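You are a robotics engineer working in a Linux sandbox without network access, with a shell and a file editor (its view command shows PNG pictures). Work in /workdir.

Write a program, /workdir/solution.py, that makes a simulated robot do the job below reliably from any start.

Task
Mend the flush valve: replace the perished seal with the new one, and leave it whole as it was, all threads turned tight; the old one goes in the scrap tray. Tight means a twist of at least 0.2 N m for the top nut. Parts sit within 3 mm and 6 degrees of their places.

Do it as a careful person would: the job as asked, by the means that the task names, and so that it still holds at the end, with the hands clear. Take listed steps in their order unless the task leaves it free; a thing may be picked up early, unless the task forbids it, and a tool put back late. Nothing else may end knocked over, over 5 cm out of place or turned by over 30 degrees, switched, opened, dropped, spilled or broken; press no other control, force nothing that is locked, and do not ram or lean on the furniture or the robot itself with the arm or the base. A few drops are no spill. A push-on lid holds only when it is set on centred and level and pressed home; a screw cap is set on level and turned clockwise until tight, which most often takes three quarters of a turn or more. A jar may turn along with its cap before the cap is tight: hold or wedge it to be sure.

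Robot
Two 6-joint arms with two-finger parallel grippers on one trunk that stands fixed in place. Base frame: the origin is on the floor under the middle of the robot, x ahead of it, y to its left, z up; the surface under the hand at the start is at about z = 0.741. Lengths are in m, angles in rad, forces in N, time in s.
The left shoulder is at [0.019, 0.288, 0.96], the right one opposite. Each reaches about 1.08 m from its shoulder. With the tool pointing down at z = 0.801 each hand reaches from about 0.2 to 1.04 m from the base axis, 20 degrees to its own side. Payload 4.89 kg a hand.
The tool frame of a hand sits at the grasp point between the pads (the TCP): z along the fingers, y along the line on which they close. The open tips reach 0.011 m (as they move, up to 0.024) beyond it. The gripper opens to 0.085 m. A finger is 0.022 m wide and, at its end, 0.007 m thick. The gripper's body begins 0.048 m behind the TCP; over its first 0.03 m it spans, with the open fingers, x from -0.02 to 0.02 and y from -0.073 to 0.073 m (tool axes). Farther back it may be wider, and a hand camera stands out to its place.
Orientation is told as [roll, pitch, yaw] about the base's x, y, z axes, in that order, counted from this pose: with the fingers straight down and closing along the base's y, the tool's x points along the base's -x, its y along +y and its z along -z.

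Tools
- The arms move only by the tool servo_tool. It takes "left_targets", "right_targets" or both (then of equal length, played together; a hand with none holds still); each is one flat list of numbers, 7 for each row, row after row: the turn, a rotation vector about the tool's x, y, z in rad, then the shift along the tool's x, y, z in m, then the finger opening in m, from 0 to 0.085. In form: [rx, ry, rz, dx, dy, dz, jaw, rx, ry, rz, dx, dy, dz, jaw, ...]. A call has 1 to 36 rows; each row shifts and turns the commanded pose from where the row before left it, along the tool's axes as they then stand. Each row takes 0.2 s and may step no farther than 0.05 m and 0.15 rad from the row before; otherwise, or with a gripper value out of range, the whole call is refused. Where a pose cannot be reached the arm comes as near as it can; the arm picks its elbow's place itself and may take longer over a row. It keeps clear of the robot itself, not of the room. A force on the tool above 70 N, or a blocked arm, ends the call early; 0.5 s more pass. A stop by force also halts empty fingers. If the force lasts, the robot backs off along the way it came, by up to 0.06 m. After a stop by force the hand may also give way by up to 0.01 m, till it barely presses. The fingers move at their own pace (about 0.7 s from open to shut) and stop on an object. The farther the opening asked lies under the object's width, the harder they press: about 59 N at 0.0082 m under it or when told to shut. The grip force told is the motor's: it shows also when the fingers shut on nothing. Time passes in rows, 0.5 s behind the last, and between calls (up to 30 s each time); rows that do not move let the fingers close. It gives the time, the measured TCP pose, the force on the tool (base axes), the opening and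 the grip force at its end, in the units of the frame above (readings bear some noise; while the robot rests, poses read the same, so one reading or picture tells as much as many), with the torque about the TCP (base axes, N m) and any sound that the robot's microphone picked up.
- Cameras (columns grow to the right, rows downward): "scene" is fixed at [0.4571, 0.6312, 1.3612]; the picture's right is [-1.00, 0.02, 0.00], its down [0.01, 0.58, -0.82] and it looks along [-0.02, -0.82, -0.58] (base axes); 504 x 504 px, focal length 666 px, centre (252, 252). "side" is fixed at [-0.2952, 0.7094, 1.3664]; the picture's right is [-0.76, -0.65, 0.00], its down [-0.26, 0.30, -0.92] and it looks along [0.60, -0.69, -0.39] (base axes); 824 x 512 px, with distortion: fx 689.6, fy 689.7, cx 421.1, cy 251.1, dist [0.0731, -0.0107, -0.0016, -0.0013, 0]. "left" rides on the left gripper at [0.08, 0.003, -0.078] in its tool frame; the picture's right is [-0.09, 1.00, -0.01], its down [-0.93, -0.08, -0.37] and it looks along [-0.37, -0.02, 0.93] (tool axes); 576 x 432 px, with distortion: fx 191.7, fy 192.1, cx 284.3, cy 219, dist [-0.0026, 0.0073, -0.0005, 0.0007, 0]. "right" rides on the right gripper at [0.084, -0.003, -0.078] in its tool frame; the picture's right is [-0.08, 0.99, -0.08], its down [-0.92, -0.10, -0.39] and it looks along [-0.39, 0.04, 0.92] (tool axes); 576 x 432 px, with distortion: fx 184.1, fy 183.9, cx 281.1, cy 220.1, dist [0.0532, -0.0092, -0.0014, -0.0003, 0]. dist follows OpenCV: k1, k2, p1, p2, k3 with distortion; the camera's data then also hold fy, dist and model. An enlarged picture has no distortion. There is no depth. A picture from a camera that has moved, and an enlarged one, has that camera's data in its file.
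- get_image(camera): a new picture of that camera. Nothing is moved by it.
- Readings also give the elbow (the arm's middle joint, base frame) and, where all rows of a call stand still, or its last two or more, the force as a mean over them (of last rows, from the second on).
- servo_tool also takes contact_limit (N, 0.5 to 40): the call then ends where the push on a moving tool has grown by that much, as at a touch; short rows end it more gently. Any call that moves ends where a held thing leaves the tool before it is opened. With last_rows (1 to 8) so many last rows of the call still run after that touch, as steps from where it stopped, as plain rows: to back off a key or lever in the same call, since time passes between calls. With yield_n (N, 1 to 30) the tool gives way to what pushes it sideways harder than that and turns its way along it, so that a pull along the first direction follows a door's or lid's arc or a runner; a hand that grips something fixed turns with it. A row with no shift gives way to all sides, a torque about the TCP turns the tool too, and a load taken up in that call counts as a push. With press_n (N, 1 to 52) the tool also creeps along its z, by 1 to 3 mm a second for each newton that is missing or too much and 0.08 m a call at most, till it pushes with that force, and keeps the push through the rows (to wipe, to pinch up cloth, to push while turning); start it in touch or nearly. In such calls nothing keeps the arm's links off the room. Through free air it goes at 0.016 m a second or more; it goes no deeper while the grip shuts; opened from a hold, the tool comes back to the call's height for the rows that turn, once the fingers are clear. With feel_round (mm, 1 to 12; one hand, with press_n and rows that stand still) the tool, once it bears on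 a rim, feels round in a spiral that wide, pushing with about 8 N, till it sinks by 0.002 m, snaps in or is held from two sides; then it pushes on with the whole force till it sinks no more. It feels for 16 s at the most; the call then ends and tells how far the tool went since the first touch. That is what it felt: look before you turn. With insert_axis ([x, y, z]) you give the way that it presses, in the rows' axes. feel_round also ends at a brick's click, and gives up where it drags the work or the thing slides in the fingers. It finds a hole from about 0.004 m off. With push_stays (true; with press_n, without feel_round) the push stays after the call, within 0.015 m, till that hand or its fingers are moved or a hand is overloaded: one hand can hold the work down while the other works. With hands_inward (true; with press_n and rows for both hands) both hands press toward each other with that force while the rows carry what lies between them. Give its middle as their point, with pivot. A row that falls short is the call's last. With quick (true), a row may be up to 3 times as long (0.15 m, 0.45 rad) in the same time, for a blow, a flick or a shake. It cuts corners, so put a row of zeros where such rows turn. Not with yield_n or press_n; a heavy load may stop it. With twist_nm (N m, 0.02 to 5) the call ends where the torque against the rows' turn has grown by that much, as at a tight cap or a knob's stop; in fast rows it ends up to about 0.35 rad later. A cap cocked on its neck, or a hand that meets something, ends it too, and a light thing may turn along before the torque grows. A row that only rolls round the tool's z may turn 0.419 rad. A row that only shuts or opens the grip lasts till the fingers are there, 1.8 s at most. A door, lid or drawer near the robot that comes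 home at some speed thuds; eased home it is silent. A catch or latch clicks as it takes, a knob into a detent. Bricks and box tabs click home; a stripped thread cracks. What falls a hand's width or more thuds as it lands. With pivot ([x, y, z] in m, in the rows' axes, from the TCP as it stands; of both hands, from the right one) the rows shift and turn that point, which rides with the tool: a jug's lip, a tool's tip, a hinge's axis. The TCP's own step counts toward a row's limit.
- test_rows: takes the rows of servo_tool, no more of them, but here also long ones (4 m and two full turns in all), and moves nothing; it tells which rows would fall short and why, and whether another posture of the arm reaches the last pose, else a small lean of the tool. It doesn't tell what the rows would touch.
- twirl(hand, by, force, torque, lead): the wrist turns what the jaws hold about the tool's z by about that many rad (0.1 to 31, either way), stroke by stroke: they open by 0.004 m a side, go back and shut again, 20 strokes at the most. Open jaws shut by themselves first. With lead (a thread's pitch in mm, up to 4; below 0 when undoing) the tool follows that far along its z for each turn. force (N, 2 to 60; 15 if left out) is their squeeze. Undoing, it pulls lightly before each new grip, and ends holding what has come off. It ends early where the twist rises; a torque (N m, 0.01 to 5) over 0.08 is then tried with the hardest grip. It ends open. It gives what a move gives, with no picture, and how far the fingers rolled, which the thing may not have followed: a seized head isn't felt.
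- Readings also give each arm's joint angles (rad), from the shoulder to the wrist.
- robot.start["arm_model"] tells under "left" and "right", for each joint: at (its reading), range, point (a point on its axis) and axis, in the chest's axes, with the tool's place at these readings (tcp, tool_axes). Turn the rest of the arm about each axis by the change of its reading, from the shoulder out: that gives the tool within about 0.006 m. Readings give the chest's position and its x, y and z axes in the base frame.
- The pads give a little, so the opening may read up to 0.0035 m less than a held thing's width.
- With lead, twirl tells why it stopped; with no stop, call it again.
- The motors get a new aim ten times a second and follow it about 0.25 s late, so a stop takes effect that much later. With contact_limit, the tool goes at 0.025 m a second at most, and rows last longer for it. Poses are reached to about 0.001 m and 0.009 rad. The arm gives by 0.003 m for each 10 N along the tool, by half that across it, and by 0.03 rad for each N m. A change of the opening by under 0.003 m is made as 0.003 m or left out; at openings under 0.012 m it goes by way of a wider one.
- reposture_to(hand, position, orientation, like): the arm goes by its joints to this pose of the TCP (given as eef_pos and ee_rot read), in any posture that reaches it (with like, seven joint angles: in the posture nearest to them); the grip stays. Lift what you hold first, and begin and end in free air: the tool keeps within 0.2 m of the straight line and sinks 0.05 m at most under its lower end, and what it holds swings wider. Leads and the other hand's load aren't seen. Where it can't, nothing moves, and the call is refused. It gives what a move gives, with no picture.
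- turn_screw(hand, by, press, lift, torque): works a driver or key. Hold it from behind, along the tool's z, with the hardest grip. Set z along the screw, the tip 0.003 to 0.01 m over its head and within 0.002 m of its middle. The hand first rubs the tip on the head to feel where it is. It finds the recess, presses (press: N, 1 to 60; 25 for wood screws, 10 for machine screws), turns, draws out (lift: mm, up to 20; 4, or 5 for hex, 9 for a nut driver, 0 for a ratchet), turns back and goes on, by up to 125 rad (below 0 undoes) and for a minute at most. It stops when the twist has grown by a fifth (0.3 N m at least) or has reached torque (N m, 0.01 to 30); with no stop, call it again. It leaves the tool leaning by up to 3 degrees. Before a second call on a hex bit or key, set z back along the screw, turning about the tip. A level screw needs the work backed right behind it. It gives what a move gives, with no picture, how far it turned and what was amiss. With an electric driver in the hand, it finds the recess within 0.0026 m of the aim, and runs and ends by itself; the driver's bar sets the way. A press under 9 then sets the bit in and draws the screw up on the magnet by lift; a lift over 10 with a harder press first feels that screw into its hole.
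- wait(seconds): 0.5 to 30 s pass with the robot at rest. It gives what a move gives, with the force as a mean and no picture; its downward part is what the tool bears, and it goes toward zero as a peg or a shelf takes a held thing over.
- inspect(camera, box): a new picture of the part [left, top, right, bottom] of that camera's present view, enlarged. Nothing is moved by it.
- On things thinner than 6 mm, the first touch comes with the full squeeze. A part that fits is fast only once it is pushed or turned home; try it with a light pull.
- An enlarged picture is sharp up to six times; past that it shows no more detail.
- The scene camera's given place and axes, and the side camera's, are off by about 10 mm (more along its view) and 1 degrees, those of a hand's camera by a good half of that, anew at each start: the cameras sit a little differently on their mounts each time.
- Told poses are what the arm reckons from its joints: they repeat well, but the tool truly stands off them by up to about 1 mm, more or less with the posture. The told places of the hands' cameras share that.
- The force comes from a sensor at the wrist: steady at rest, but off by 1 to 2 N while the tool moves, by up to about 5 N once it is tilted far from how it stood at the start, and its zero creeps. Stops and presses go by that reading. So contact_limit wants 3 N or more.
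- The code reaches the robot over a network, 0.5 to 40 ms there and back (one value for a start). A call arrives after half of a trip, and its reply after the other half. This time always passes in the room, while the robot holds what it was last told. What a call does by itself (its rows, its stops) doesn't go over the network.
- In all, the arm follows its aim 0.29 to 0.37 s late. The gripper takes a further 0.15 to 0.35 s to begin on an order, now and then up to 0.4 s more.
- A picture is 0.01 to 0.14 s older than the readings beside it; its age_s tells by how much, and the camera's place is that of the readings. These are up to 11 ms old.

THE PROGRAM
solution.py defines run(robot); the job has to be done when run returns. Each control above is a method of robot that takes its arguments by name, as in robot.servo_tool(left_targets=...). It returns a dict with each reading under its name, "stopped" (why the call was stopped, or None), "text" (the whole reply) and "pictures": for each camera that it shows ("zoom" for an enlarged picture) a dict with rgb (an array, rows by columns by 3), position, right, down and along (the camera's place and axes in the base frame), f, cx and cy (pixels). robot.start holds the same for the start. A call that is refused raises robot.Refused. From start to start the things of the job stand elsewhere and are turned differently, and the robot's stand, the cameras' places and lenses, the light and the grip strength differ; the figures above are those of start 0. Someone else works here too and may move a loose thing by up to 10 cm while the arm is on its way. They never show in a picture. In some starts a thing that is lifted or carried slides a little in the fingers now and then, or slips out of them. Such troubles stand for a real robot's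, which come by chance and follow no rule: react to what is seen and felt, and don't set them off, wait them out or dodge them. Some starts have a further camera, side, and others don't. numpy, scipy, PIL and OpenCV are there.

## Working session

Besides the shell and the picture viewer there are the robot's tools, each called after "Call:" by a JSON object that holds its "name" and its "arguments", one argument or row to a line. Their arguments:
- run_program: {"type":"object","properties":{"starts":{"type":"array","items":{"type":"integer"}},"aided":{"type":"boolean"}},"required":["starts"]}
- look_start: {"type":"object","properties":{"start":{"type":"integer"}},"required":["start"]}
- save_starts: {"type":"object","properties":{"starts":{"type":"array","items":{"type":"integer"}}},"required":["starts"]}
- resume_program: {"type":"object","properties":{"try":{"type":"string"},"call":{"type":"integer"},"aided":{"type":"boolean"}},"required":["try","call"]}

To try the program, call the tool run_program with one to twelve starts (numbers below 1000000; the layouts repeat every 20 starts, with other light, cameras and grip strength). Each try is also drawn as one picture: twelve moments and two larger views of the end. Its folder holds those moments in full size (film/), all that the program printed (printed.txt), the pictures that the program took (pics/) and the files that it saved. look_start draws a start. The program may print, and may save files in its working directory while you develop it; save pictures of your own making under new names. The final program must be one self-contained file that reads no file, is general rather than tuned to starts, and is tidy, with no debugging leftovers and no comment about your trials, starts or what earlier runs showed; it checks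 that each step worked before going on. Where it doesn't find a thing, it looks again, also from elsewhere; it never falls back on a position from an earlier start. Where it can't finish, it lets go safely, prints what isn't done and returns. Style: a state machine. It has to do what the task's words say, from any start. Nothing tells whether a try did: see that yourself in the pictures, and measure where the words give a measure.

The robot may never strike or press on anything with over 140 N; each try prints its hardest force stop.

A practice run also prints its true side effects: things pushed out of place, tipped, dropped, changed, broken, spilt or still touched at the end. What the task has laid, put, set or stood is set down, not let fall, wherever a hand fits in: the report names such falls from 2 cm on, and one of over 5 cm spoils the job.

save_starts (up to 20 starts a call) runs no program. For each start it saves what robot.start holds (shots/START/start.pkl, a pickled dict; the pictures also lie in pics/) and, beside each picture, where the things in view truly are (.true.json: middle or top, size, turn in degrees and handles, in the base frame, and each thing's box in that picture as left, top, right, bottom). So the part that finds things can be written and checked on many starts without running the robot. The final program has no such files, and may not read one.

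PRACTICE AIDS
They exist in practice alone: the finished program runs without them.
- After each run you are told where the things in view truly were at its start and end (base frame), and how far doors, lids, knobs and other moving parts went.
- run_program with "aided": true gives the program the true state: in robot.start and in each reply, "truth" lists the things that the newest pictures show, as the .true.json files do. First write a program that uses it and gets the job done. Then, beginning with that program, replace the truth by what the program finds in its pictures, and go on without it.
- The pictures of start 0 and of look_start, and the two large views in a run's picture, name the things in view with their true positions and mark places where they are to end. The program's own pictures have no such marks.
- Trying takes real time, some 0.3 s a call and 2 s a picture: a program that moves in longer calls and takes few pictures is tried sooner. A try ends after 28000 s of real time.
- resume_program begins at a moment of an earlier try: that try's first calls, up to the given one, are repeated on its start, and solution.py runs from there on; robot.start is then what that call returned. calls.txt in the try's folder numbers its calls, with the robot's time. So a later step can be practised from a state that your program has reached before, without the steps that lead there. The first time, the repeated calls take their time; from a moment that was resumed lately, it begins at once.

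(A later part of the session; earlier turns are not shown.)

```bash
cd /workdir; sed -n 1,470p src/c_job.py
```

```text
# ---------------------------------------------------------------- the bench

@dataclass(frozen=True)
class Kind:
    """How a part is made and how it is held. Heights count from its foot."""
    colour: str
    patch: float            # height of the middle of what has that colour
    radius: float
    height: float
    seat: float             # how far its foot lies over the valve's foot
    width: float            # where the fingers grip it
    opening: float          # of the jaws on their way to it
    lean: float             # of the hand
    hold: float             # height of the held point
    depth: tuple            # where that point lies in the tool's frame

    @property
    def hover(self):
        """How far over their hold the fingers are clear of it."""
        return max(0.04, self.height - self.hold + 0.035)


SEAL = Kind("blue", 0.005, 0.028, 0.006, 0.022, 0.055, 0.072, 0.58, 0.003, (0.002, 0, 0.013))
KINDS = {
    "nut": Kind("red", 0.011, 0.015, 0.018, 0.118, 0.0295, 0.045, 0.0, 0.003, (0, 0, 0.0237)),
    "housing": Kind("plain", 0.06, 0.037, 0.11, 0.008, 0.074, WIDE, 0.3, 0.08, (0, 0, 0)),
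    "tube": Kind("green", 0.053, 0.025, 0.068, 0.028, 0.022, 0.045, 0.3, 0.058, (0, 0, 0.012)),
    "old seal": replace(SEAL, colour="plain"),
    "new seal": SEAL,
}
FLAT_SEAL = replace(SEAL, lean=0.0, depth=(0, 0, 0.017))
FALLEN = 0.8                        # rad of tilt, from which a part counts as fallen over
TIPPING_LEAN = 0.58                 # of the hand that takes a fallen part to stand it up
ROD_TOP, ROD_WIDTH, NECK_WIDTH = 0.128, 0.008, 0.034
PITCH = 1.25 * MM / (2 * np.pi)     # of the thread, per radian
TRAY_FLOOR = 0.004
STROKE = 5.2                        # of the wrist, in rad
TIGHT = 0.35                        # N m, with a margin over the 0.2 N m asked for

# Headings in rad, inward from the board's x axis: for handling and from the side.
HANDY, SIDEWAYS = 0.7, 1.45

# Where a hand waits: ahead of the valve and out to its own side.
STANDBY_SITES = (-0.1, 0.3), (0.06, 0.33), (-0.13, 0.37)

# Looks that calibrate a camera: heading, lean, distance back from the valve, height over it.
CALIBRATION_LOOKS = [(0.5, 0.58, 0.03, 0.2), (1.2, 0.6, 0.14, 0.21), (1.6, 0.5, 0.03, 0.2),
                     (2.1, 0.0, 0.03, 0.2), (-0.7, 0.0, 0.03, 0.2), (0.0, 0.4, 0.07, 0.23)]


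class Bench:
    """What is known of the things on the board, and the skills to look at and handle them."""

    def __init__(self, robot):
        self.left, self.right = self.hands = Hand(robot, "left"), Hand(robot, "right")
        self.base = None            # the valve's plate; its axes are those of the board
        self.parts = {}             # where each part was last seen or left
        self.tray = None
        self.board_view = None
        self.setbacks = 0           # in the present step

    # -- places

    def site(self, x, y, z=0.0):
        return self.base.foot + self.base.axes @ [x, y, z]

    def heading(self, hand, inward):
        return self.base.yaw - hand.sign * inward

    def headings(self, hand, inward):
        """Headings that suit a hand, from the one asked for outward."""
        angles = sorted(inward + np.arange(-16, 17) * 0.2, key=lambda angle: abs(angle - inward))
        return [self.heading(hand, angle) for angle in angles if abs(angle) < 1.75]

    def seated(self, name):
        return replace(self.base, name=name, foot=self.base.at(KINDS[name].seat))

    @property
    def rod_top(self):
        return self.base.at(ROD_TOP)

    def on_rod(self, body):
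        return apart(body.foot, self.base.foot) < 0.01 and body.foot[2] < self.rod_top[2]

    def stance(self, hand, target, inward, lean, back, height):
        """A pose that faces a target from some way back, at a height over the board."""
        heading = self.heading(hand, inward)
        point = at_height(target, self.base.foot[2] + height) - back * bearing(heading)
        return Pose(point, attitude(heading, lean))

    def watch_post(self):
        """The pose from which the right hand watches what the left one does at the valve."""
        poses = [self.stance(self.right, self.base.foot, inward, 0.62, 0.15, 0.19)
                 for inward in np.arange(np.pi / 2 - HANDY, 1.6, 0.05)]
        return next(filter(self.right.at_ease, poses), poses[-1])

    def grasp(self, body, heading):
        """The pose that holds a part. A seal without room under it is taken from above."""
        kind = KINDS[body.name]
        low = body.foot[2] < self.base.foot[2] + 0.007
        if "seal" in body.name and not self.on_rod(body) and (low or self.setbacks):
            kind = FLAT_SEAL
        axes = turn(turn_between(UP, body.axis)) @ attitude(heading, kind.lean)
        return Pose(body.at(kind.hold) - axes @ kind.depth, axes)

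    def grasps(self, hand, body, inward):
        """Poses that hold a part, the handiest first."""
        kind, headings = KINDS[body.name], self.headings(hand, inward)
        if body.tilt < FALLEN:
            return [self.grasp(body, heading) for heading in headings]
        if body.tilt < np.pi - FALLEN:
            footward = angle_of(-body.axis)
            ways = (footward, TIPPING_LEAN), (footward, 0.0), (footward + np.pi, 0.0)
        else:
            ways = [(heading, TIPPING_LEAN) for heading in headings]
        waist, depth = body.at(max(kind.hold, kind.height / 2)), kind.depth[2] - 0.003
        return [Pose(waist - depth * attitude(*way)[:, 2], attitude(*way)) for way in ways]

    def obstacles(self, but):
        """Middle of the top and radius of each thing, but for one part."""
        things = [(self.base.at(0.136), 0.015), (self.base.at(0.022), 0.025),
                  (self.base.at(0.008), 0.07)]
        things += [(body.at(KINDS[name].height), KINDS[name].radius)
                   for name, body in self.parts.items() if name != but and not self.holder_of(name)]
        if self.tray is not None:
            things.append((self.tray + 0.025 * UP, 0.07))
        return things

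    def clearance(self, pose, name, place):
        """How far the hand, as a few balls, keeps from all but a part and what is at its place."""
        half = KINDS[name].opening / 2
        balls = np.array([[0.08, 0, -0.078, 0.025], [0, 0, -0.09, 0.04], [0, 0, -0.17, 0.055]]
                         + [[0, side * y, z, radius] for side in (-1, 1) for y, z, radius in
                            ((half, 0.01, 0.014), (half + 0.01, -0.03, 0.02))])
        middles = pose.place(balls[:, :3])
        return min((np.maximum(apart(middles, top) - radius, middles[:, 2] - top[2])
                    - balls[:, 3]).min()
                   for top, radius in self.obstacles(name) if apart(top, place) > 0.5 * radius)

    def best_pose(self, hand, name, place, poses):
        """Of some poses for handling a part at a place, an early one that is clear and in reach."""
        costs = [0.1 * rank + 200 * max(0.0, 0.012 - self.clearance(pose, name, place))
                 for rank, pose in enumerate(poses)]
        for index in np.argsort(costs):
            if hand.reaches(*self.route(hand, poses[index])):
                return poses[index]
        raise OutOfReach(f"the {hand.side} hand does not reach the place of the {name}")

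    def delivery(self, hand, place, inward):
        """The best pose for resting the load on a place."""
        poses = [hand.bringing(place, heading) for heading in self.headings(hand, inward)]
        return self.best_pose(hand, hand.load.name, place, poses)

    def bare_spot(self, name, wish):
        """A place on the bare board, near a wished one, with room for a part."""
        radius, view = KINDS[name].radius, self.board_view.blurred()
        spots = grid(self.base.place(np.array([*wish, 0])), 0.12, 0.01)
        pixels = view.project(spots[:, None] + np.vstack([ring(radius / 2), ring(radius + 0.008)]))
        cluttered = np.where(view.holds(pixels), np.maximum(*foreign(view.sample(pixels))), 0.5)
        cost = apart(spots, spots.mean(0)) + 0.3 * cluttered.mean(1)
        for top, size in self.obstacles(name):
            cost += 5 * np.maximum(0, size + radius + 0.02 - apart(spots, top))
        behind = (self.base.foot - spots) @ self.base.axes[:, 0]
        cost += 5 * np.maximum(0, 0.09 + radius - behind)
        cost += 2 * np.maximum(0, np.abs(apart(spots, self.left.shoulder) - 0.59) - 0.17)
        return spots[cost.argmin()]

    # -- moving

    def holder_of(self, name):
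        return next((hand for hand in self.hands if hand.load and hand.load.name == name), None)

    def other(self, hand):
        return self.right if hand is self.left else self.left

    def route(self, hand, goal):
        """The way to a goal, over everything that stands on the board."""
        here = hand.aim
        if apart(here.point, goal.point) < 0.006 and np.abs(here.axes - goal.axes).max() < 0.1:
            return [goal]
        droop = np.linalg.norm(hand.load.foot) if hand.load else 0.0
        cruise = self.rod_top[2] + max(0.055, droop + 0.018)
        return [Pose(at_height(pose.point, cruise), pose.axes)
                for pose in (here, goal) if pose.point[2] < cruise - 0.002] + [goal]

    def travel(self, hand, goal):
        hand.move(*self.route(hand, goal), step=0.02 if hand.load else 0.04, rest=2)
        if np.linalg.norm(hand.pose.point - goal.point) > 0.015:
            raise Setback(f"the {hand.side} hand did not get where it was sent")

    def stand_by(self, hand, busy=None):
        """Take a hand out of the way of work at the valve, or at another place."""
        busy = self.base.foot if busy is None else busy
        goals = [self.stance(hand, self.site(x, y * hand.sign), HANDY, 0.3, 0.0, 0.27)
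                 for x, y in STANDBY_SITES]
        for goal in sorted(goals, key=lambda goal: -min(apart(goal.point, busy), 0.2)):
            if np.linalg.norm(hand.aim.point - goal.point) < 0.02:
                return
            if hand.reaches(*self.route(hand, goal)):
                break
        hand.move(*self.route(hand, goal))

    def make_room(self, hand, place=None):
        self.stand_by(self.other(hand), place)

    # -- looking

    def view_of(self, hand, body, slack):
        view = hand.look(body.clouds(), slack + 0.006)
        view.screens = [finger for each in self.hands if apart(each.pose.point, body.foot) < 0.1
                        for finger in each.fingers_before(view, body.foot)]
        return view

    def both_views(self, body):
        return [self.view_of(hand, body, 0.01) for hand in self.hands]

    def fit(self, view, guess, slack):
        """Match a part within some slack of a guess, by the plainest pose that will do."""
        middle, swing = guess.at(KINDS[guess.name].height / 2), 30 * slack
        found = match([view], [guess], AXES * slack, [swing * UP] * int(guess.tilt > 0.1), middle)
        if found.support < 0.7:
            tilts = swing * guess.axes.T[:2]
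            tilted = match([view], [guess], AXES * slack, tilts, middle, rounds=4)
            if tilted.support > max(0.6, found.support + 0.15):
                found = tilted
        mounted, under = self.on_rod(found.body), found.body.underside
        ground = self.seated(guess.name).foot[2] if mounted else self.base.foot[2]
        if under[2] < ground + 0.0025 and not (mounted and guess.name == "nut"):
            resting = found.body.moved(view.cast(view.project(under), ground) - under)
            resting = match([view], [resting], LEVEL * 0.004)
            if resting.support > found.support - 0.2 or under[2] < ground - 0.018:
                return resting
        return found

    def detailed(self, view, body):
        """A matched part, put right by what its outline does not tell."""
        if body.name == "nut" and not self.on_rod(body):
            return right_way_round(view, body)
        return self.centred([view], body)

    def recognise(self, hand, guess, slack=0.012):
        """The part as it lies within some slack of a guess, or None."""
        view = self.view_of(hand, guess, slack)
        found = self.fit(view, guess, slack)
        if found.support < (0.6 if slack > 0.005 else 0.4):
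            return None
        return self.detailed(view, found.body)

    @staticmethod
    def centred(views, body):
        """The body itself, or the tube's own middle: the float lies loose round it."""
        if body.name != "tube":
            return body
        bare = replace(body, name="bare tube")
        return replace(match(views, [bare], LEVEL * 0.003, rounds=2).body, name="tube")

    def lookouts(self, hand, target):
        """Take the hand to one place after another from which it sees round a target."""
        for look in ((HANDY, 0.3, 0.05, 0.23), (1.5, 0.2, 0.06, 0.28), (0.0, 0.2, 0.04, 0.28),
                     (HANDY, 0.3, 0.15, 0.35)):
            pose = self.stance(hand, target, *look)
            if hand.reaches(*self.route(hand, pose)):
                self.travel(hand, pose)
                yield hand.look()

    def leads(self, view, last):
        """For each place where a wide view hints at a lost part, the ways it may lie there."""
        name, kind, seat = last.name, KINDS[last.name], self.seated(last.name)
        if apart(last.foot, seat.foot) < 0.05:
            heights = np.linspace(last.foot[2], max(seat.foot[2], last.foot[2] - 0.045), 4)
            on_rod = [replace(seat, foot=at_height(seat.foot, z)) for z in heights]
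            yield on_rod if "seal" in name else [seat]
        points = grid(self.base.at(kind.patch), 0.42, 0.004)
        if kind.colour == "plain":
            others = [part for part in self.parts.values() if part.name != name]
            view.screens = clouds_of([*others, self.seated("new seal")])
        points = points[view.shows(points) & ((points - seat.foot) @ seat.axes[:, 0] < 0.13)]
        if not len(points):
            return
        if name == "old seal":
            scores = roundness(view, points, 1.2 * kind.radius)
        else:
            scores = patchiness(view, points, kind.colour, kind.width / 2)
        for spot in best_spots(points, scores, 0.02, 4):
            standing = last.upright().moved(spot - last.upright().at(kind.patch))
            shift = view.cast(view.project(spot), self.base.at(kind.radius)[2]) - spot
            lying = [standing.moved(shift, fall, spot) for fall in ring(np.pi / 2, 8)]
            yield [standing] if "seal" in name else [standing, *lying]

    def search(self, hand, last):
        """Find a part that is not where it was last seen."""
        best, part = 0.55, None
        for target in (last.foot, self.base.foot):
            self.make_room(hand, target)
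            for wide in self.lookouts(hand, target):
                for guesses in self.leads(wide, last):
                    view = hand.look(clouds_of(guesses), 0.026)
                    for guess in guesses:
                        found = self.fit(view, guess, 0.02)
                        merit = found.support - 0.05 * (found.body.tilt > 0.1)
                        if merit > best:
                            best, part = merit, self.detailed(view, found.body)
                    if best > 0.72:
                        return part
        if not part:
            raise Setback(f"the {last.name} is nowhere to be seen")
        return part

    def find_tray(self, hand):
        known = [] if self.tray is None else [self.tray]
        for target in known + [self.site(0, -0.2), self.site(0, 0.2)]:
            for view in self.lookouts(hand, target):
                found = see_tray(view, target)
                if found is not None and apart(found, self.base.foot) > 0.09:
                    self.tray = found
                    return
        raise Setback("the scrap tray is nowhere to be seen")

    def review_load(self, hand, views):
        """Measure anew how the load lies in the fingers."""
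        pose, body = hand.pose, hand.held
        x, y, z = pose.axes.T
        pivot = body.at(KINDS[body.name].hold)
        for slack in (0.004, 0.014):
            found = match(views, [body], [slack * x, 0.002 * y, slack * z],
                          [20 * slack * y, 0.03 * bearing(pose.heading)], pivot)
            if found.support > 0.75:
                break
        if found.support < 0.5:
            raise Setback(f"the {body.name} does not show in the fingers")
        hand.held = self.centred(views, found.body)

    def check_base(self, hand):
        """See that the bare base still sits flat between its battens, and just where."""
        bodies = [self.base, replace(self.base, name="rod")]
        view = hand.look(clouds_of(bodies))
        found = match([view], bodies, AXES * 0.003, LEVEL * 0.03)
        if found.support < 0.6 or found.body.tilt > 0.04:
            raise Setback("the valve's base does not sit flat in its place")

    # -- handling

    def approach(self, hand, name, inward=HANDY):
        """Bring the open fingers round a part, looking again on the way."""
        hover, hand.jaw = KINDS[name].hover, KINDS[name].opening
        for _ in range(4):
            part = self.parts[name]
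            self.make_room(hand, part.foot)
            pose = self.best_pose(hand, name, part.foot, self.grasps(hand, part, inward))
            self.travel(hand, pose.raised(hover))
            seen = self.recognise(hand, part)
            self.parts[name] = seen or self.search(hand, part)
            if seen and seen.axis @ part.axis > 0.98:
                break
        else:
            raise Setback(f"the {name} does not show from close by")
        goal = pose.following(part, seen)
        hand.settle(goal.raised(hover))
        if hand.feel(-hover * UP) and hand.pose.point[2] > goal.point[2] + 0.003:
            raise Setback(f"the fingers met something on their way to the {name}")
        seen = self.recognise(hand, seen, 0.005)
        self.parts[name] = seen or self.parts[name]
        if not seen or seen.axis @ part.axis < 0.9:
            raise Setback(f"the {name} does not lie between the fingers as it should")
        hand.settle(pose.following(part, seen))

    def take(self, hand, name, inward):
        """Grip a part with a hand or, if that does not reach, with the other. Tells which."""
        try:
            self.approach(hand, name, inward)
        except OutOfReach:
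            hand = self.other(hand)
            self.approach(hand, name, inward)
        hand.shut(KINDS[name].width * self.base.scale)
        hand.held = self.parts[name]
        return hand

    def pick(self, hand, name, inward=HANDY):
        """Take a part. One that lies far off or has fallen over is first stood on open ground."""
        for _ in range(5):
            taker = self.holder_of(name) or self.take(hand, name, inward)
            lean = taker.upright_lean
            if taker is hand and -0.7 < lean < MAX_LEAN:
                return
            if self.on_rod(taker.held):
                self.leave(taker, taker.held)
                break
            spot = self.bare_spot(name, (-0.12, 0.17 if taker is self.left else 0.0))
            self.set_down(taker, spot, SIDEWAYS if -1.9 < lean < -MAX_LEAN else -SIDEWAYS)
        raise Setback(f"the {hand.side} hand does not get the {name} upright")

    def lift_off(self, hand):
        """Raise the load straight up until it clears the rod."""
        hand.lift(max(0.0, self.rod_top[2] + 0.018 - hand.held.foot[2]), step=0.012)

    def set_down(self, hand, spot, inward=HANDY):
        """Lower the load onto a spot until it, or the fingers, touch, and let go."""
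        self.make_room(hand, spot)
        pose = self.delivery(hand, spot, inward)
        self.travel(hand, pose.raised(0.045))
        self.review_load(hand, [self.view_of(hand, hand.held, 0.012)])
        self.travel(hand, hand.bringing(spot + 0.04 * UP, pose.heading))
        touched = hand.feel(-0.046 * UP)
        part = hand.held if hand.held.tilt > FALLEN else hand.held.upright()
        tips = hand.pose.place(np.array([[x, 0, tip_reach(hand.gap)] for x in (-0.011, 0.011)]))
        if not touched or min(part.underside[2], *tips[:, 2]) > spot[2] + 0.007:
            raise Setback(f"the {part.name} did not come down on its spot")
        self.leave(hand, part.moved((spot - part.underside) * UP))

    def leave(self, hand, body):
        """Let go of a part that now stands, and rise until the fingers clear it."""
        kind = KINDS[body.name]
        self.parts[body.name] = body
        hand.let_go(min(kind.opening, hand.gap + 0.012))
        hand.lift(kind.hover, step=0.02)

    def offer(self, heading=None):
        """Hold the left hand's load upright just over the rod, as both cameras see it."""
        hand, post = self.left, self.watch_post()
        if apart(hand.held.foot, self.base.foot) > 0.01:
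            self.make_room(hand)
        if heading is None:
            across = self.heading(hand, 0) - post.heading + np.pi / 2
            heading = self.delivery(hand, self.seated(hand.load.name).foot, across).heading
        self.travel(hand, hand.bringing(self.rod_top + 0.018 * UP, heading))
        self.travel(self.right, post)
        for _ in range(4):
            views = [hand.look(clouds_of([hand.held, self.base])),
                     self.right.look([*hand.held.clouds(), self.rod_top], 0.02)]
            for view in views:
                view.screens = hand.fingers_before(view, hand.held.foot)
            self.review_load(hand, views)
            self.track_base(views)
            before = hand.held
            hand.settle(hand.bringing(self.rod_top + 0.008 * UP, heading))
            if apart(before.foot, self.rod_top) < 0.003 and before.tilt < 0.04:
                return
        raise Setback(f"the {hand.load.name} does not line up with the rod")

    def track_base(self, views):
        """The base has some play between its battens, so its rod is looked for each time."""
        load = self.left.held
        stack = [part for name, part in self.parts.items()
                 if self.on_rod(part) and name != load.name]
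        plate = match(views, [self.base], LEVEL * 0.003, screens=clouds_of([load, *stack])).body
        rod = replace(plate, name="rod end")
        rod = match(views, [rod], LEVEL * 0.0015, screens=load.clouds(), spacing=0.7 * MM).body
        self.base = replace(self.base, foot=rod.foot)

    def lower_over_rod(self, hand):
        """Lower the load to its seat and let go; where it catches, try again close by."""
        seat = self.seated(hand.load.name)
        start, home = hand.pose, seat.foot[2] + 0.0022
        for offset in np.vstack([np.zeros(3), ring(1.4 * MM, 6), ring(2.8 * MM, 10)]):
            if offset.any():
                hand.lift(0.003)
                hand.settle(Pose(at_height(start.point + offset, hand.pose.point[2]), start.axes))
            hand.feel((seat.foot[2] - 0.005 - hand.held.foot[2]) * UP, force=6)
            if hand.held.foot[2] > home and not offset.any():
                self.review_load(hand, self.both_views(hand.held))
            if hand.held.foot[2] < home:
                self.leave(hand, hand.held.upright())
                return
        raise Setback(f"the {seat.name} does not go down to its seat")

    def slide_seal(self, hand, height, holder=None):
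        """Slide the held seal along the rod, which it hugs, until its foot is at a height."""
        sliding, sense = False, np.sign(height - hand.held.foot[2])
```

```bash
cd /workdir; sed -n 471,900p src/c_job.py
```

```text
        for _ in range(14):
            before = hand.held.foot[2]
            way = sense * (height - before)
            if way < 0.002:
                return
            if abs(hand.push) > 58:
                break
            if holder:
                holder.press(np.clip(8 - hand.push, 25, 58))
            stride = way - 0.005 if sliding else min(0.008, (64 - abs(hand.push)) * GIVE)
            stride = min(way, max(stride, 0.003))
            hand.lift(sense * stride, step=0.006)
            sliding = abs(hand.held.foot[2] - before) > 0.6 * stride
        raise Setback(f"the {hand.load.name} does not slide along the rod")

    def hold_rod(self, height):
        """Grip the rod from the side with the left hand's fingertips."""
        hand = self.left
        heading = self.heading(hand, SIDEWAYS)
        axes = attitude(heading, 0.85)
        pose = Pose(at_height(self.base.foot, height) - 0.021 * axes[:, 2], axes)
        before = pose.shifted(-0.045 * bearing(heading))
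        hand.jaw = 0.022
        self.travel(hand, before)
        hand.settle(before)
        if hand.feel(pose.point - before.point, force=6):
            raise Setback("the fingers met something on their way to the rod")
        hand.settle(pose)
        hand.shut(ROD_WIDTH * self.base.scale)

    def release_rod(self):
        hand = self.left
        if hand.grips():
            hand.press(0)
        hand.let_go(0.022)
        hand.move(hand.aim.shifted(-0.045 * bearing(hand.aim.heading)), step=0.02)

    def nut_lifts_off(self, hand):
        """Raise the gripped nut a little; if the valve hangs on it, put it down again."""
        start, housing = hand.aim, self.seated("housing")
        for _ in range(3):
            hand.lift(0.003)
            if hand.push < -1.0:
                break
        else:
            view = self.view_of(hand, housing, 0.012)
            found = match([view], [housing], AXES * [0.002, 0.002, 0.011])
            if found.body.foot[2] < housing.foot[2] + 0.004:
                return True
        hand.move(start, step=0.004)
        return False

    def reach_nut(self):
        """Bring the left fingers round the nut. Tells whether it sits on the rod."""
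        hand = self.left
        self.approach(hand, "nut", self.heading(hand, 0) - hand.neutral(self.base.foot))
        return self.on_rod(self.parts["nut"]) and self.parts["nut"].tilt < FALLEN

    def regrip_nut(self, hand, roll):
        """Open, roll the wrist to this far clockwise of its middle and grip the nut again."""
        nut = self.seated("nut")
        nut = nut.moved(max(0.0, self.parts["nut"].foot[2] - nut.foot[2]) * UP)
        heading = hand.neutral(nut.foot) - roll
        hand.let_go(0.04)
        hand.roll(wrap(hand.aim.heading - hand.neutral(nut.foot)) + roll, hand.aim.point)
        hand.settle(self.grasp(nut, heading))
        hand.shut(KINDS["nut"].width * nut.scale)

    def turn_nut(self, hand, angle, **limit):
        """Turn the gripped nut clockwise along its thread. Tells whether the limit ended it."""
        middle = hand.neutral(self.base.foot)
        before = wrap(hand.pose.heading - middle)
        axis = hand.aim.place(hand.load.foot) if hand.load else hand.aim.point
        stopped = hand.roll(angle, axis, -PITCH * angle, **limit)
        turned = before - wrap(hand.pose.heading - middle)
        self.parts["nut"] = self.parts["nut"].moved(-PITCH * turned * UP)
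        return stopped


# ---------------------------------------------------------------- the job

class State(Enum):
    """The steps of the job in their order; each has a method of its name."""
    FIND_VALVE = "find the valve"
    MEASURE_VALVE = "measure the valve"
    SURVEY_BOARD = "find the new seal and the scrap tray"
    UNSCREW_NUT = "unscrew the nut"
    PARK_NUT = "set the nut aside"
    PARK_HOUSING = "take off the housing"
    PARK_TUBE = "take off the tube and the float"
    PULL_SEAL = "pull off the old seal"
    SCRAP_SEAL = "put the old seal in the scrap tray"
    START_SEAL = "start the new seal on the rod"
    SEAT_SEAL = "push the new seal home"
    FIT_TUBE = "put back the tube and the float"
    FIT_HOUSING = "put back the housing"
    START_NUT = "start the nut on its thread"
    ALIGN_HOUSING = "turn the housing as it was"
    TIGHTEN_NUT = "tighten the nut"
    INSPECT = "inspect the work"

    @property
    def successor(self):
        states = [*State, None]
        return states[states.index(self) + 1]

    @property
    def essential(self):
        """Tell whether the later steps build on this one."""
        return self not in (State.SCRAP_SEAL, State.ALIGN_HOUSING)


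class Job(Bench):
    """The state machine: a state that meets a setback is tried again from a safe pose."""

    ATTEMPTS = 5

    def __init__(self, robot):
        super().__init__(robot)
        self.refused = robot.Refused
        self.first_yaws = {}        # how each part was turned in the whole valve

    def run(self):
        state, undone = State.FIND_VALVE, list(State)
        while state:
            if self.attempt(state):
                undone.remove(state)
                state = state.successor
            else:
                self.give_up()
                state = None if state.essential else state.successor
        if undone:
            print("Not done: " + "; ".join(state.value for state in undone))
        else:
            print("The valve is mended and the old seal is in the scrap tray.")

    def attempt(self, state):
        self.setbacks = 0
        while self.setbacks < self.ATTEMPTS:
            try:
                if self.setbacks:
                    self.recover()
                getattr(self, state.name.lower())()
                return True
            except (Setback, self.refused) as setback:
                print(f"Setback while trying to {state.value}: {setback}")
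                self.setbacks += 1
        return False

    def recover(self):
        """Take the strain off, note what was lost and draw empty hands back."""
        for hand in reversed(self.hands):
            load, hand.load = hand.load, None
            hand.follow([hand.aim], rest=3)
            hand.load = load
            if load and not hand.grips():
                self.parts[load.name] = hand.held.upright()
                hand.let_go(KINDS[load.name].opening)
            if hand.load and self.on_rod(hand.held):
                hand.press(0)
        if self.left.aim.lean > 0.8 and not self.left.load:
            self.release_rod()
        for hand in self.hands:
            if self.base and not hand.load:
                hand.let_go(hand.gap + 0.02)
                hand.aim = hand.pose
                self.stand_by(hand)

    def give_up(self):
        """Set down what is held and take the hands clear, as far as that goes."""
        for hand in self.hands:
            with suppress(Setback, self.refused):
                self.recover()
                if hand.load and not self.on_rod(hand.held):
                    self.set_down(hand, self.bare_spot(hand.load.name, (-0.13, 0.0)))
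            if hand.load:
                with suppress(Setback, self.refused):
                    hand.feel((self.base.foot[2] - 0.02 - hand.held.foot[2]) * UP)
                with suppress(Setback, self.refused):
                    self.leave(hand, hand.held)
        with suppress(Setback, self.refused):
            self.recover()

    # -- finding

    def find_valve(self):
        for point in (None, (0.45, 0.15), (0.65, 0.15), (0.35, 0.3)):
            for hand in self.hands:
                view = hand.first_view
                if point:
                    place = np.array([point[0], point[1] * hand.sign, TABLE_Z + 0.36])
                    hand.move(Pose(place, attitude(-0.5 * hand.sign, 0.2)), rest=2)
                    view = hand.look()
                for spot in valve_spots(view)[:2]:
                    close = hand.look([spot, spot + 0.14 * UP], 0.09)
                    plate = see_valve(close, spot)
                    if plate:
                        foot = close.cast(close.project(plate.foot), spot[2])
                        self.base = replace(plate.upright(), foot=foot)
                        return
        raise Setback("the valve is nowhere to be seen")

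    def measure_valve(self):
        """Look at the valve from several sides; that gives its size and the cameras' errors."""
        sightings = {hand: self.sightings_of(hand) for hand in reversed(self.hands)}
        results = calibrate([sightings[hand] for hand in self.hands])
        (base, mount_error), (other, _) = results
        if np.linalg.norm(base.foot - other.foot) > 0.006 or abs(base.scale - 1) > 0.15:
            raise Setback("the two cameras disagree about the valve")
        views = [view.corrected(mount_error) for view, _ in sightings[self.left]]
        self.base = base
        for hand, (plate, mount_error) in zip(self.hands, results):
            hand.mount_error, hand.bias = mount_error, base.foot - plate.foot
            hand.aim = hand.pose
        self.parts = {name: self.seated(name) for name in KINDS if name != "new seal"}
        self.parts["nut"] = match(views, [self.parts["nut"]], [0.005 * UP]).body
        self.parts["housing"] = see_pillars(views, self.parts["housing"])
        self.first_yaws = {name: part.yaw for name, part in self.parts.items()}

    def sightings_of(self, hand):
        self.make_room(hand)
        sights, foot = [], self.base.foot
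        for look in CALIBRATION_LOOKS:
            pose = self.stance(hand, foot, *look)
            wrist = pose.place(-WRIST_LINKS[1] * UP)
            excess = max(0.0, apart(wrist, hand.shoulder) - 0.84)
            pose = pose.shifted(excess * bearing(angle_of(hand.shoulder - wrist)))
            if len(sights) < 5 and hand.reaches(pose):
                self.travel(hand, pose)
                view = hand.look([foot + ring(0.065), foot + ring(0.03) + 0.13 * UP], 0.025)
                plate = see_valve(view, foot)
                if plate:
                    sights.append((view, plate))
        if len(sights) < 4:
            raise Setback(f"the {hand.side} camera does not show the valve well")
        return sights

    def survey_board(self):
        self.stand_by(self.left)
        self.find_tray(self.right)
        self.stand_by(self.right)
        self.board_view = self.left.look()
        guess = replace(self.base, name="new seal", foot=2 * self.base.foot - self.tray)
        self.parts["new seal"] = self.search(self.left, guess)

    # -- stripping

    def unscrew_nut(self):
        hand = self.left
        if not hand.load and not self.reach_nut():
            return
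        for _ in range(14):
            self.regrip_nut(hand, STROKE / 2)
            self.turn_nut(hand, -STROKE)
            hand.held = self.parts["nut"]
            if self.nut_lifts_off(hand):
                return
        raise Setback("the nut does not come off")

    def park(self, name, wish):
        hand = self.left
        self.pick(hand, name)
        self.lift_off(hand)
        if name == "nut":
            hand.roll(wrap(hand.aim.heading - hand.neutral(hand.aim.point)), hand.aim.point)
        self.set_down(hand, self.bare_spot(name, wish))
        part = self.parts[name]
        self.parts[name] = self.recognise(hand, part) or self.search(hand, part)

    def park_nut(self):
        self.park("nut", (-0.12, -0.13))

    def park_housing(self):
        self.park("housing", (-0.14, 0.0))

    def park_tube(self):
        self.park("tube", (-0.135, 0.16))

    def pull_seal(self):
        """The base lies loose, so the left hand holds the rod: over the seal, then under it."""
        hand, top = self.right, self.rod_top[2]
        self.pick(hand, "old seal", SIDEWAYS)
        for hold, height in ((top - 0.014, top - 0.034),
                             (self.seated("old seal").foot[2] + 0.014, top + 0.02)):
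            if self.on_rod(hand.held) and hand.held.foot[2] < height - 0.004:
                self.hold_rod(hold)
                self.slide_seal(hand, height, holder=self.left)
                hand.press(0)
                self.release_rod()
        self.travel(self.left, self.stance(self.left, self.base.foot, 1.0, 0.6, 0.12, 0.19))
        self.check_base(self.left)

    def scrap_seal(self):
        hand = self.right
        self.make_room(hand)
        if hand.load or not self.seal_in_tray():
            self.pick(hand, "old seal")
            self.find_tray(hand)
            self.set_down(hand, self.tray + TRAY_FLOOR * UP)
            if not self.seal_in_tray():
                raise Setback("the old seal does not lie in the tray")

    def seal_in_tray(self):
        hand, seal = self.right, self.parts["old seal"]
        self.find_tray(hand)
        seal = self.parts["old seal"] = self.recognise(hand, seal, 0.02) or self.search(hand, seal)
        return apart(seal.foot, self.tray) < 0.04

    # -- building up

    def check_seated(self, name):
        """See with both cameras that a part sits in its place."""
        views = self.both_views(self.parts[name])
        found = match(views, [self.parts[name]], AXES * 0.006, LEVEL * 0.05)
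        self.parts[name] = self.centred(views, found.body).upright()
        off = np.abs(self.parts[name].foot - self.seated(name).foot)
        if found.support < 0.5 or found.body.tilt > 0.07 or any(off > [0.004, 0.004, 0.0025]):
            raise Setback(f"the {name} does not sit in its place")

    def start_seal(self):
        """Start the seal on the rod; unless the grip will clear the rod all the way, let go."""
        hand = self.left
        self.pick(hand, "new seal")
        if not self.on_rod(hand.held):
            self.offer()
            hand.tare += hand.push
            hand.feel(-0.012 * UP)
        self.slide_seal(hand, self.rod_top[2] - 0.025)
        slid = np.linalg.norm(hand.load.at(SEAL.hold) - SEAL.depth)
        if slid > 0.003 or abs(hand.pose.lean - SEAL.lean) > 0.1:
            hand.press(0)
            self.leave(hand, hand.held.upright())

    def seat_seal(self):
        hand = self.left
        self.pick(hand, "new seal")
        self.slide_seal(hand, self.seated("new seal").foot[2] + 0.002)
        hand.feel(-0.012 * UP, force=10)
        hand.press(0)
        self.leave(hand, hand.held.upright())
        self.travel(self.right, self.watch_post())
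        self.check_seated("new seal")

    def turned(self, part):
        return wrap(part.yaw - self.first_yaws[part.name])

    def put_back(self, name):
        """Put a part over the rod turned as it was, or else by whole quarter turns more."""
        hand, handy = self.left, self.heading(self.left, HANDY)
        self.pick(hand, name, HANDY - self.turned(self.parts[name]))
        self.lift_off(hand)
        swing = wrap(hand.pose.heading - self.turned(hand.held) - handy)
        self.offer(handy + (swing if abs(swing) < 1.0 else wrap(swing, np.pi / 2)))
        self.lower_over_rod(hand)
        self.check_seated(name)

    def fit_tube(self):
        self.put_back("tube")

    def fit_housing(self):
        self.put_back("housing")

    def start_nut(self):
        hand = self.left
        self.pick(hand, "nut")
        if not self.on_rod(hand.held) or self.nut_lifts_off(hand):
            self.lift_off(hand)
            self.offer()
            self.make_room(hand)
            back = wrap(hand.aim.heading - hand.neutral(self.base.foot)) - STROKE / 2
            hand.roll(back, hand.aim.place(hand.load.foot))
            hand.tare += hand.push
            if not hand.feel(-0.016 * UP):
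                raise Setback("the nut did not meet the rod")
            hand.lift(-0.0015)
            self.turn_nut(hand, STROKE, twist_nm=0.15)
            if self.nut_lifts_off(hand):
                raise Setback("the nut did not take the thread")
        self.leave(hand, hand.held.upright())

    def align_housing(self):
        """Turn the housing by its neck, which is wider than the loose nut over it."""
        hand, seat = self.left, self.seated("nut")
        pose = self.best_pose(hand, "nut", seat.foot, self.grasps(hand, seat, HANDY)).raised(-0.009)
        for _ in range(4):
            self.travel(hand, pose.raised(0.05))
            self.travel(self.right, self.watch_post())
            housing = self.seated("housing")
            housing = see_pillars([self.view_of(self.right, housing, 0.004)], housing)
            error = wrap(self.turned(housing), np.pi / 2)
            if abs(error) < 0.035:
                return
            hand.jaw = 0.05
            if hand.feel(-0.05 * UP):
                raise Setback("the fingers met something on their way to the neck")
            hand.shut(NECK_WIDTH * housing.scale)
            hand.roll(error, hand.aim.point)
            hand.let_go(0.05)
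            hand.lift(0.05, step=0.02)
        raise Setback("the housing does not turn as it should")

    def tighten_nut(self):
        hand = self.left
        if not self.reach_nut():
            raise Setback("the nut is not on the rod")
        for _ in range(14):
            self.regrip_nut(hand, -STROKE / 2)
            slack = hand.twist
            if self.turn_nut(hand, STROKE - 0.3, twist_nm=0.1):
                for _ in range(10):
                    self.turn_nut(hand, 0.05, rest=1)
                    if hand.twist - slack > TIGHT:
                        self.leave(hand, self.seated("nut"))
                        return
        raise Setback("the nut does not come tight")

    def inspect(self):
        self.travel(self.right, self.watch_post())
        self.check_seated("nut")
        self.scrap_seal()
        self.stand_by(self.right)


def run(robot):
    Job(robot).run()
```

```bash
cd /workdir; cat dev/wrap.py; cat dev/inject.py; cat dev/ed.py; cat dev/vt.py; cat dev/sm.py; cat dev/ph.py; cat dev/ov.py; ls; ls runs 2>/dev/null | tail -30
```

```text
# ================= dev only: logging (never feeds back into the program)
import time as _time, traceback as _tb, pickle as _pk
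_NAMES={'nut':'top nut','housing':'valve housing','tube':'lift tube','bare tube':'lift tube','float':'valve float','old seal':'perished seal','new seal':'new seal','plate':'flush valve base','rod':'flush valve base','rod end':'flush valve base'}
_H={'nut':.009,'housing':.055,'tube':.034,'bare tube':.034,'old seal':.003,'new seal':.003,'plate':.064,'rod':.064,'rod end':.064,'float':.019}
class _L:
    f=None; T={}; n=0; seen={}; clock=0
def _log(*a):
    if _L.f is None: _L.f=open('log.txt','w')
    print(*a,file=_L.f); _L.f.flush()
def _v(x,k=1000,d=1): return '['+' '.join('%.*f'%(d,k*a) for a in x)+']'
def _err(b):
    t=_L.T.get(_NAMES[b.name])
    return '' if t is None else 'ERR'+_v(b.at(_H[b.name])-np.array(t['centre']))+' ttilt %s'%t['tilt']
class _Robot:
    def __init__(s,r): s.r=r; s.start=r.start; s.Refused=r.Refused; s.up(r.start)
    def up(s,r):
        out=[]
        for t in r.get('truth',[]) or []:
            _L.T[t['name']]=t
            if 'centre' in t and t['name'] in (*_NAMES.values(),'scrap tray'):
                k=(np.array(t['centre']),t.get('yaw',0),t.get('tilt',0)); o=_L.seen.get(t['name'])
                if o is None or abs(o[0]-k[0]).max()>0.0015 or abs(o[1]-k[1])>2 or abs(o[2]-k[2])>1:
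                    _L.seen[t['name']]=k; out.append('{%s %s y%d t%d}'%(t['name'][-7:],_v(k[0],d=0),k[1],k[2]))
        return out
    def __getattr__(s,name):
        def call(**k):
            _L.n+=1
            r=getattr(s.r,name)(**k); ch=s.up(r)
            if name=='servo_tool':
                h='left' if 'left_targets' in k else 'right'; _L.clock=r['clock']
                who=[f.name for f in _tb.extract_stack()[-7:-2] if f.name not in('move','run','_w','follow')][-2:]
                _log(_L.n,h[0],'/'.join(who),'t%.0f'%r['clock'],_v(r[h+'_eef_pos']),'F'+_v(r.get(h+'_mean force',r[h+'_wrist_force']),1),'M%.2f'%r[h+'_wrist_torque'][2],'g%.1f'%(1000*r[h+'_finger_gap']),
                     'TOUCH' if 'was asked' in (r['stopped'] or '') else 'TWIST' if 'amount asked' in (r['stopped'] or '') else 'LEFT' if 'left the tool' in (r['stopped'] or '') else r['stopped'] or '','SHORT'*('out of reach' in r['text']),
                     *[l for l in r['text'].split('\n') if not l.startswith(('left','right','chest','clock','taken','stopped','hardest','stops so'))],*ch)
            elif name=='test_rows':
                if 'every row' not in r['text']: _log(_L.n,'test',r['text'][:150])
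            else: _log(_L.n,'pic',k.get('camera'),*ch)
            return r
        return call
_match0=match
def match(views,bodies,*a,**k):
    m=_match0(views,bodies,*a,**k)
    who=_tb.extract_stack()[-2].name
    if who not in('fit_valve','<genexpr>') and (m.support>0.55 or 'search' not in [f.name for f in _tb.extract_stack()[-4:]]): _log('   match',who,m.body.name,'sup %.2f'%m.support,'d'+_v(m.body.foot-bodies[0].foot),'tilt %.1f'%np.degrees(m.body.tilt),_err(m.body))
    _L.matches.append((_L.n,who,[(v.origin,v.axes,v.screens) for v in views],[(b.name,b.foot,b.axes,b.scale) for b in bodies],[(b.name,b.foot,b.axes,b.scale) for b in m.bodies])) if who not in('fit_valve','<genexpr>') else 0
    return m
_L.matches=[]
_see0=see_valve
def see_valve(v,g):
    b=_see0(v,g); _log('   see_valve',b and _v(b.foot)); return b
_cal0=calibrate
def calibrate(s):
    r=_cal0(s)
    for b,m in r: _log('   calib',_v(b.foot),'scale %.4f yaw %.1f'%(b.scale,np.degrees(angle_of(b.axes[:,0]))),_v(m),_err(b))
    if 'valve housing' in _L.T: _log('   true scale',_L.T['valve housing']['size'][2]/.11)
    return r
_tray0=see_tray
def see_tray(v,n):
    p=_tray0(v,n); t=_L.T.get('scrap tray'); _log('   tray',None if p is None else (_v(p),t and 'ERR'+_v((p-t['centre'])[:2]))); return p
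_pil0=see_pillars
def see_pillars(v,h):
    b=_pil0(v,h); _log('   pillars %.1f'%np.degrees(angle_of(b.axes[:,0])),_L.T.get('valve housing',{}).get('yaw')); return b
def _wrapstate(n):
    f=getattr(Job,n)
    def _w(s):
        _log('==',n,'t%.0f'%_L.clock,'real %.0f'%(_time.time()-_L.t0))
        try: return f(s)
        except Exception as e: _log('!! SETBACK',repr(e)); raise
    setattr(Job,n,_w)
for _n in [s.name.lower() for s in State]+['recover','give_up']: _wrapstate(_n)
def run(robot):
    _L.t0=_time.time()
    try: Job(_Robot(robot)).run()
    finally:
        _pk.dump(_L.matches,open('matches.pkl','wb')); _log('== end t%.0f real %.0f'%(_L.clock,_time.time()-_L.t0))

# ================= dev only: my own deliberate drops, to exercise the recovery code
_rng=None; _done=set()
def _state():
    return next((f.name for f in _tb.extract_stack() if f.name.upper() in State.__members__),'')
def _release(h):
    load,jaw=h.load,h.jaw; h.let_go(h.gap+0.012); h.lift(0.05,step=0.02); h.set_jaw(jaw); h.load=load
    raise Setback('INJECTED')
_travel0=Bench.travel
def _travel(s,h,goal):
    global _rng
    if _rng is None: _rng=np.random.default_rng(SEED+int(1e4*abs(h.first_pose.point).sum()))
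    st=_state()
    if h.load and st in PLAN and st not in _done:
        _done.add(st); mode=PLAN[st]
        if mode=='nat':
            p=h.path(s.route(h,goal),0.01); h.move(*p[:max(2,int(len(p)*_rng.uniform(0.15,1)))][::-2][::-1]); _release(h)
        else:   # lay it over
            spot=s.bare_spot(h.load.name,(-0.11,0.15 if h.load.name=='tube' else _rng.uniform(-0.08,0.1)))
            for _ in range(20):
                axes=attitude(s.base.yaw+_rng.uniform(1.0,2.9),h.upright_lean-1.2)
                if mode=='head': axes=attitude(s.base.yaw+1.5,-1.2)
                pose=Pose(spot+0.012*UP-Pose(np.zeros(3),axes).carry(h.load).underside,axes)
                if h.reaches(*s.route(h,pose)) and s.clearance(pose,h.load.name,spot)>0.01: break
            _travel0(s,h,pose); _release(h)
    return _travel0(s,h,goal)
Bench.travel=_travel
_slide0=Bench.slide_seal
def _slide(s,h,height,holder=None):
    st=_state()
    if PLAN.get(st+'*') and st+'*' not in _done and _rng.uniform()<0.6:
        _done.add(st+'*'); z=h.held.foot[2]; _slide0(s,h,z+(height-z)*_rng.uniform(0.1,0.6),holder)
        h.press(0); load,jaw=h.load,h.jaw; h.let_go(h.gap+0.012); h.lift(0.015); h.set_jaw(jaw); h.load=load; raise Setback('INJECTED')
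    return _slide0(s,h,height,holder)
Bench.slide_seal=_slide
def sub(path,*pairs):
    s=open('/workdir/'+path).read()
    for a,b in zip(pairs[::2],pairs[1::2]):
        assert s.count(a)==1,(s.count(a),a[:80])
        s=s.replace(a,b)
    open('/workdir/'+path,'w').write(s)
def method(path,name,new):
    """replace def name(...) (method or function) by new text"""
    import re
    s=open('/workdir/'+path).read()
    m=list(re.finditer(r'^( *)def %s\('%name,s,re.M)); assert len(m)==1,(name,len(m)); m=m[0]
    ind=len(m.group(1)); rest=s[m.end():]
    e=re.search(r'\n+(?= {0,%d}[^ \n])'%ind,rest)
    end=m.end()+(e.start() if e else len(rest.rstrip('\n')))
    if not new.strip(): s=s[:m.start()].rstrip('\n')+s[end:]
    else: s=s[:m.start()]+new.strip('\n')+s[end:]
    open('/workdir/'+path,'w').write(s)
import sys,json,glob,time,pickle; sys.path.insert(0,'/workdir'); sys.path.insert(0,'/workdir/dev')
from sol import *
import sol
from mont import mont
np.set_printoptions(precision=2,suppress=True,linewidth=180)
import re,functools
@functools.lru_cache
def picmap(run):
    ns=[int(x) for x in re.findall(r'^(\d+) pic',open('/workdir/runs/%s/log.txt'%run).read(),re.M)]
    return dict(zip(ns,[f for f in sorted(glob.glob('/workdir/runs/%s/pics/*.png'%run),key=lambda f:int(f.split('/')[-1].split('_')[0])) if '/000_' not in f][-len(ns):]))
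def load(run,n):
    f=picmap(run)[int(n)] if '_' in run else glob.glob('/workdir/runs/%s*/pics/%03d_*.png'%(run,int(n)))[0]; d=json.load(open(f[:-3]+'json')); d['rgb']=cv2.imread(f)[...,::-1]; return View(d)
def draw(v,bodies=(),screens=(),k=1):
    im=cv2.resize(np.clip(255*(v.rgb/255)**0.75,0,255).astype(np.uint8),None,fx=k,fy=k,interpolation=cv2.INTER_CUBIC)
    for p in (Outline(v,bodies,screens).pixels if bodies else []): cv2.circle(im,tuple(np.round(((p+0.5)*k-0.5)*16).astype(int).tolist()),20,(0,255,255),-1,cv2.LINE_AA,4)
    return np.ascontiguousarray(im[::-1,::-1])
I=np.eye(3)
def matches(run):
    """yields (n, who, views, before, after) with corrected views"""
    pics=sorted(picmap(run))
    for n,who,vs,a,b in pickle.load(open('/workdir/runs/%s/matches.pkl'%run,'rb')):
        def views(n=n,vs=vs):
            out=[]
            for m,(o,ax,sc) in zip([p for p in pics if p<=n][-len(vs):],vs):
                v=load(run,m); v.origin,v.axes,v.screens=o,ax,sc; out.append(v)
            return out
        yield n,who,views,[Body(*x) for x in a],[Body(*x) for x in b]
import sys,glob,re,collections
import numpy as np
# sm.py RUNPREFIX : summary of matches over runs
S=collections.defaultdict(list)
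for run in sorted(glob.glob('/workdir/runs/%s*'%sys.argv[1])):
    st=''
    for l in open(run+'/log.txt'):
        if l.startswith('=='): st=l.split()[1]
        if 'SETBACK' in l: print(run[14:],st,l.strip()[10:130])
        m=re.match(r'\s+match (\w+) (.*?) sup ([\d.]+) d\[(.*?)\] tilt ([\d.]+) ?(?:ERR\[(.*?)\] ttilt ([\d.]+))?',l)
        if m:
            e=np.array(m.group(6).split(),float) if m.group(6) else np.zeros(3)
            S[(m.group(1),m.group(2))].append((float(m.group(3)),np.hypot(*e[:2]),e[2],abs(float(m.group(5))-float(m.group(7) or 0))))
if len(sys.argv)<3:
  for k,v in sorted(S.items()):
    v=np.array(v); print('%-15s %-10s n%3d sup %.2f %.2f  xy %.1f %.1f z %.1f %.1f tilt %.1f'%(*k,len(v),v[:,0].min(),np.median(v[:,0]),np.median(v[:,1]),v[:,1].max(),v[:,2].min(),v[:,2].max(),v[:,3].max()))
import sys,glob,re
# ph.py RUN state [regex] [maxlines]
run=sorted(glob.glob('/workdir/runs/%s'%sys.argv[1]))[-1]; on=False; out=[]; n=0
for l in open(run+'/log.txt').read().split('\n'):
    m=re.match(r'(\d+) ',l)
    if m: n=int(m.group(1))
    if l.startswith('==') and 'recover' not in l: on=bool(re.search(sys.argv[2],l))
    if on and not re.match(r'\d+ pic \w+ ?$',l) and (len(sys.argv)<4 or re.search(sys.argv[3],l)): out.append((('' if m else '(%d)'%n)+re.sub(r'(?<=[ \[-])0\.','.',re.sub(' +',' ',l)))[:140])
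k=int(sys.argv[4]) if len(sys.argv)>4 else 50
print('\n'.join(out[:k] if k>0 else out[k:])); print('...%d more'%(len(out)-abs(k))) if len(out)>abs(k) else 0
# ov.py RUN cols scale n...   overlay of the last match at those call numbers -> pics/a.png
from vt import *
run=sys.argv[1]; M={m[0]:m for m in matches(run) if m[3][0].name!='rod' }; ims=[]
for n in map(int,sys.argv[4:]):
    for im in ([draw(v,M[n][4]) for v in M[n][2]()] if n in M else [draw(load(run,n))]):
        cv2.putText(im,str(n),(5,25),0,0.9,(255,255,0),2); ims.append(im)
mont(ims,int(sys.argv[2]),'/workdir/pics/a.png',float(sys.argv[3]))
dev
inj.sh
lg.py
mk.sh
mont.py
old
pics
runs
shots
show.py
solution.py
src
start0
tr.py
015_start9
016_start17
016_start19
016_start20
016_start21
016_start22
016_start23
016_start24
016_start25
016_start26
016_start30
016_start35
016_start36
017_start21
017_start23
017_start24
017_start27
017_start28
017_start29
017_start31
017_start32
017_start33
017_start34
017_start35
017_start36
018_start0
019_start28
019_start29
019_start32
019_start33
```

```bash
cd /workdir; grep -n "def put_back" -A45 old/src_016/c_job.py; grep -n "see_pillars" old/src_016/c_job.py old/src_017/c_job.py
```

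```text
old/src_016/c_job.py:558:        self.parts["housing"] = see_pillars(views, self.parts["housing"])
old/src_016/c_job.py:693:            hand.held = see_pillars([self.view_of(self.right, hand.held, 0.004)], hand.held)
old/src_016/c_job.py:698:        self.parts["housing"] = see_pillars(views, self.parts["housing"])
old/src_017/c_job.py:595:        self.parts["housing"] = see_pillars(views, self.parts["housing"])
old/src_017/c_job.py:765:            housing = see_pillars([self.view_of(self.right, housing, 0.004)], housing)
```

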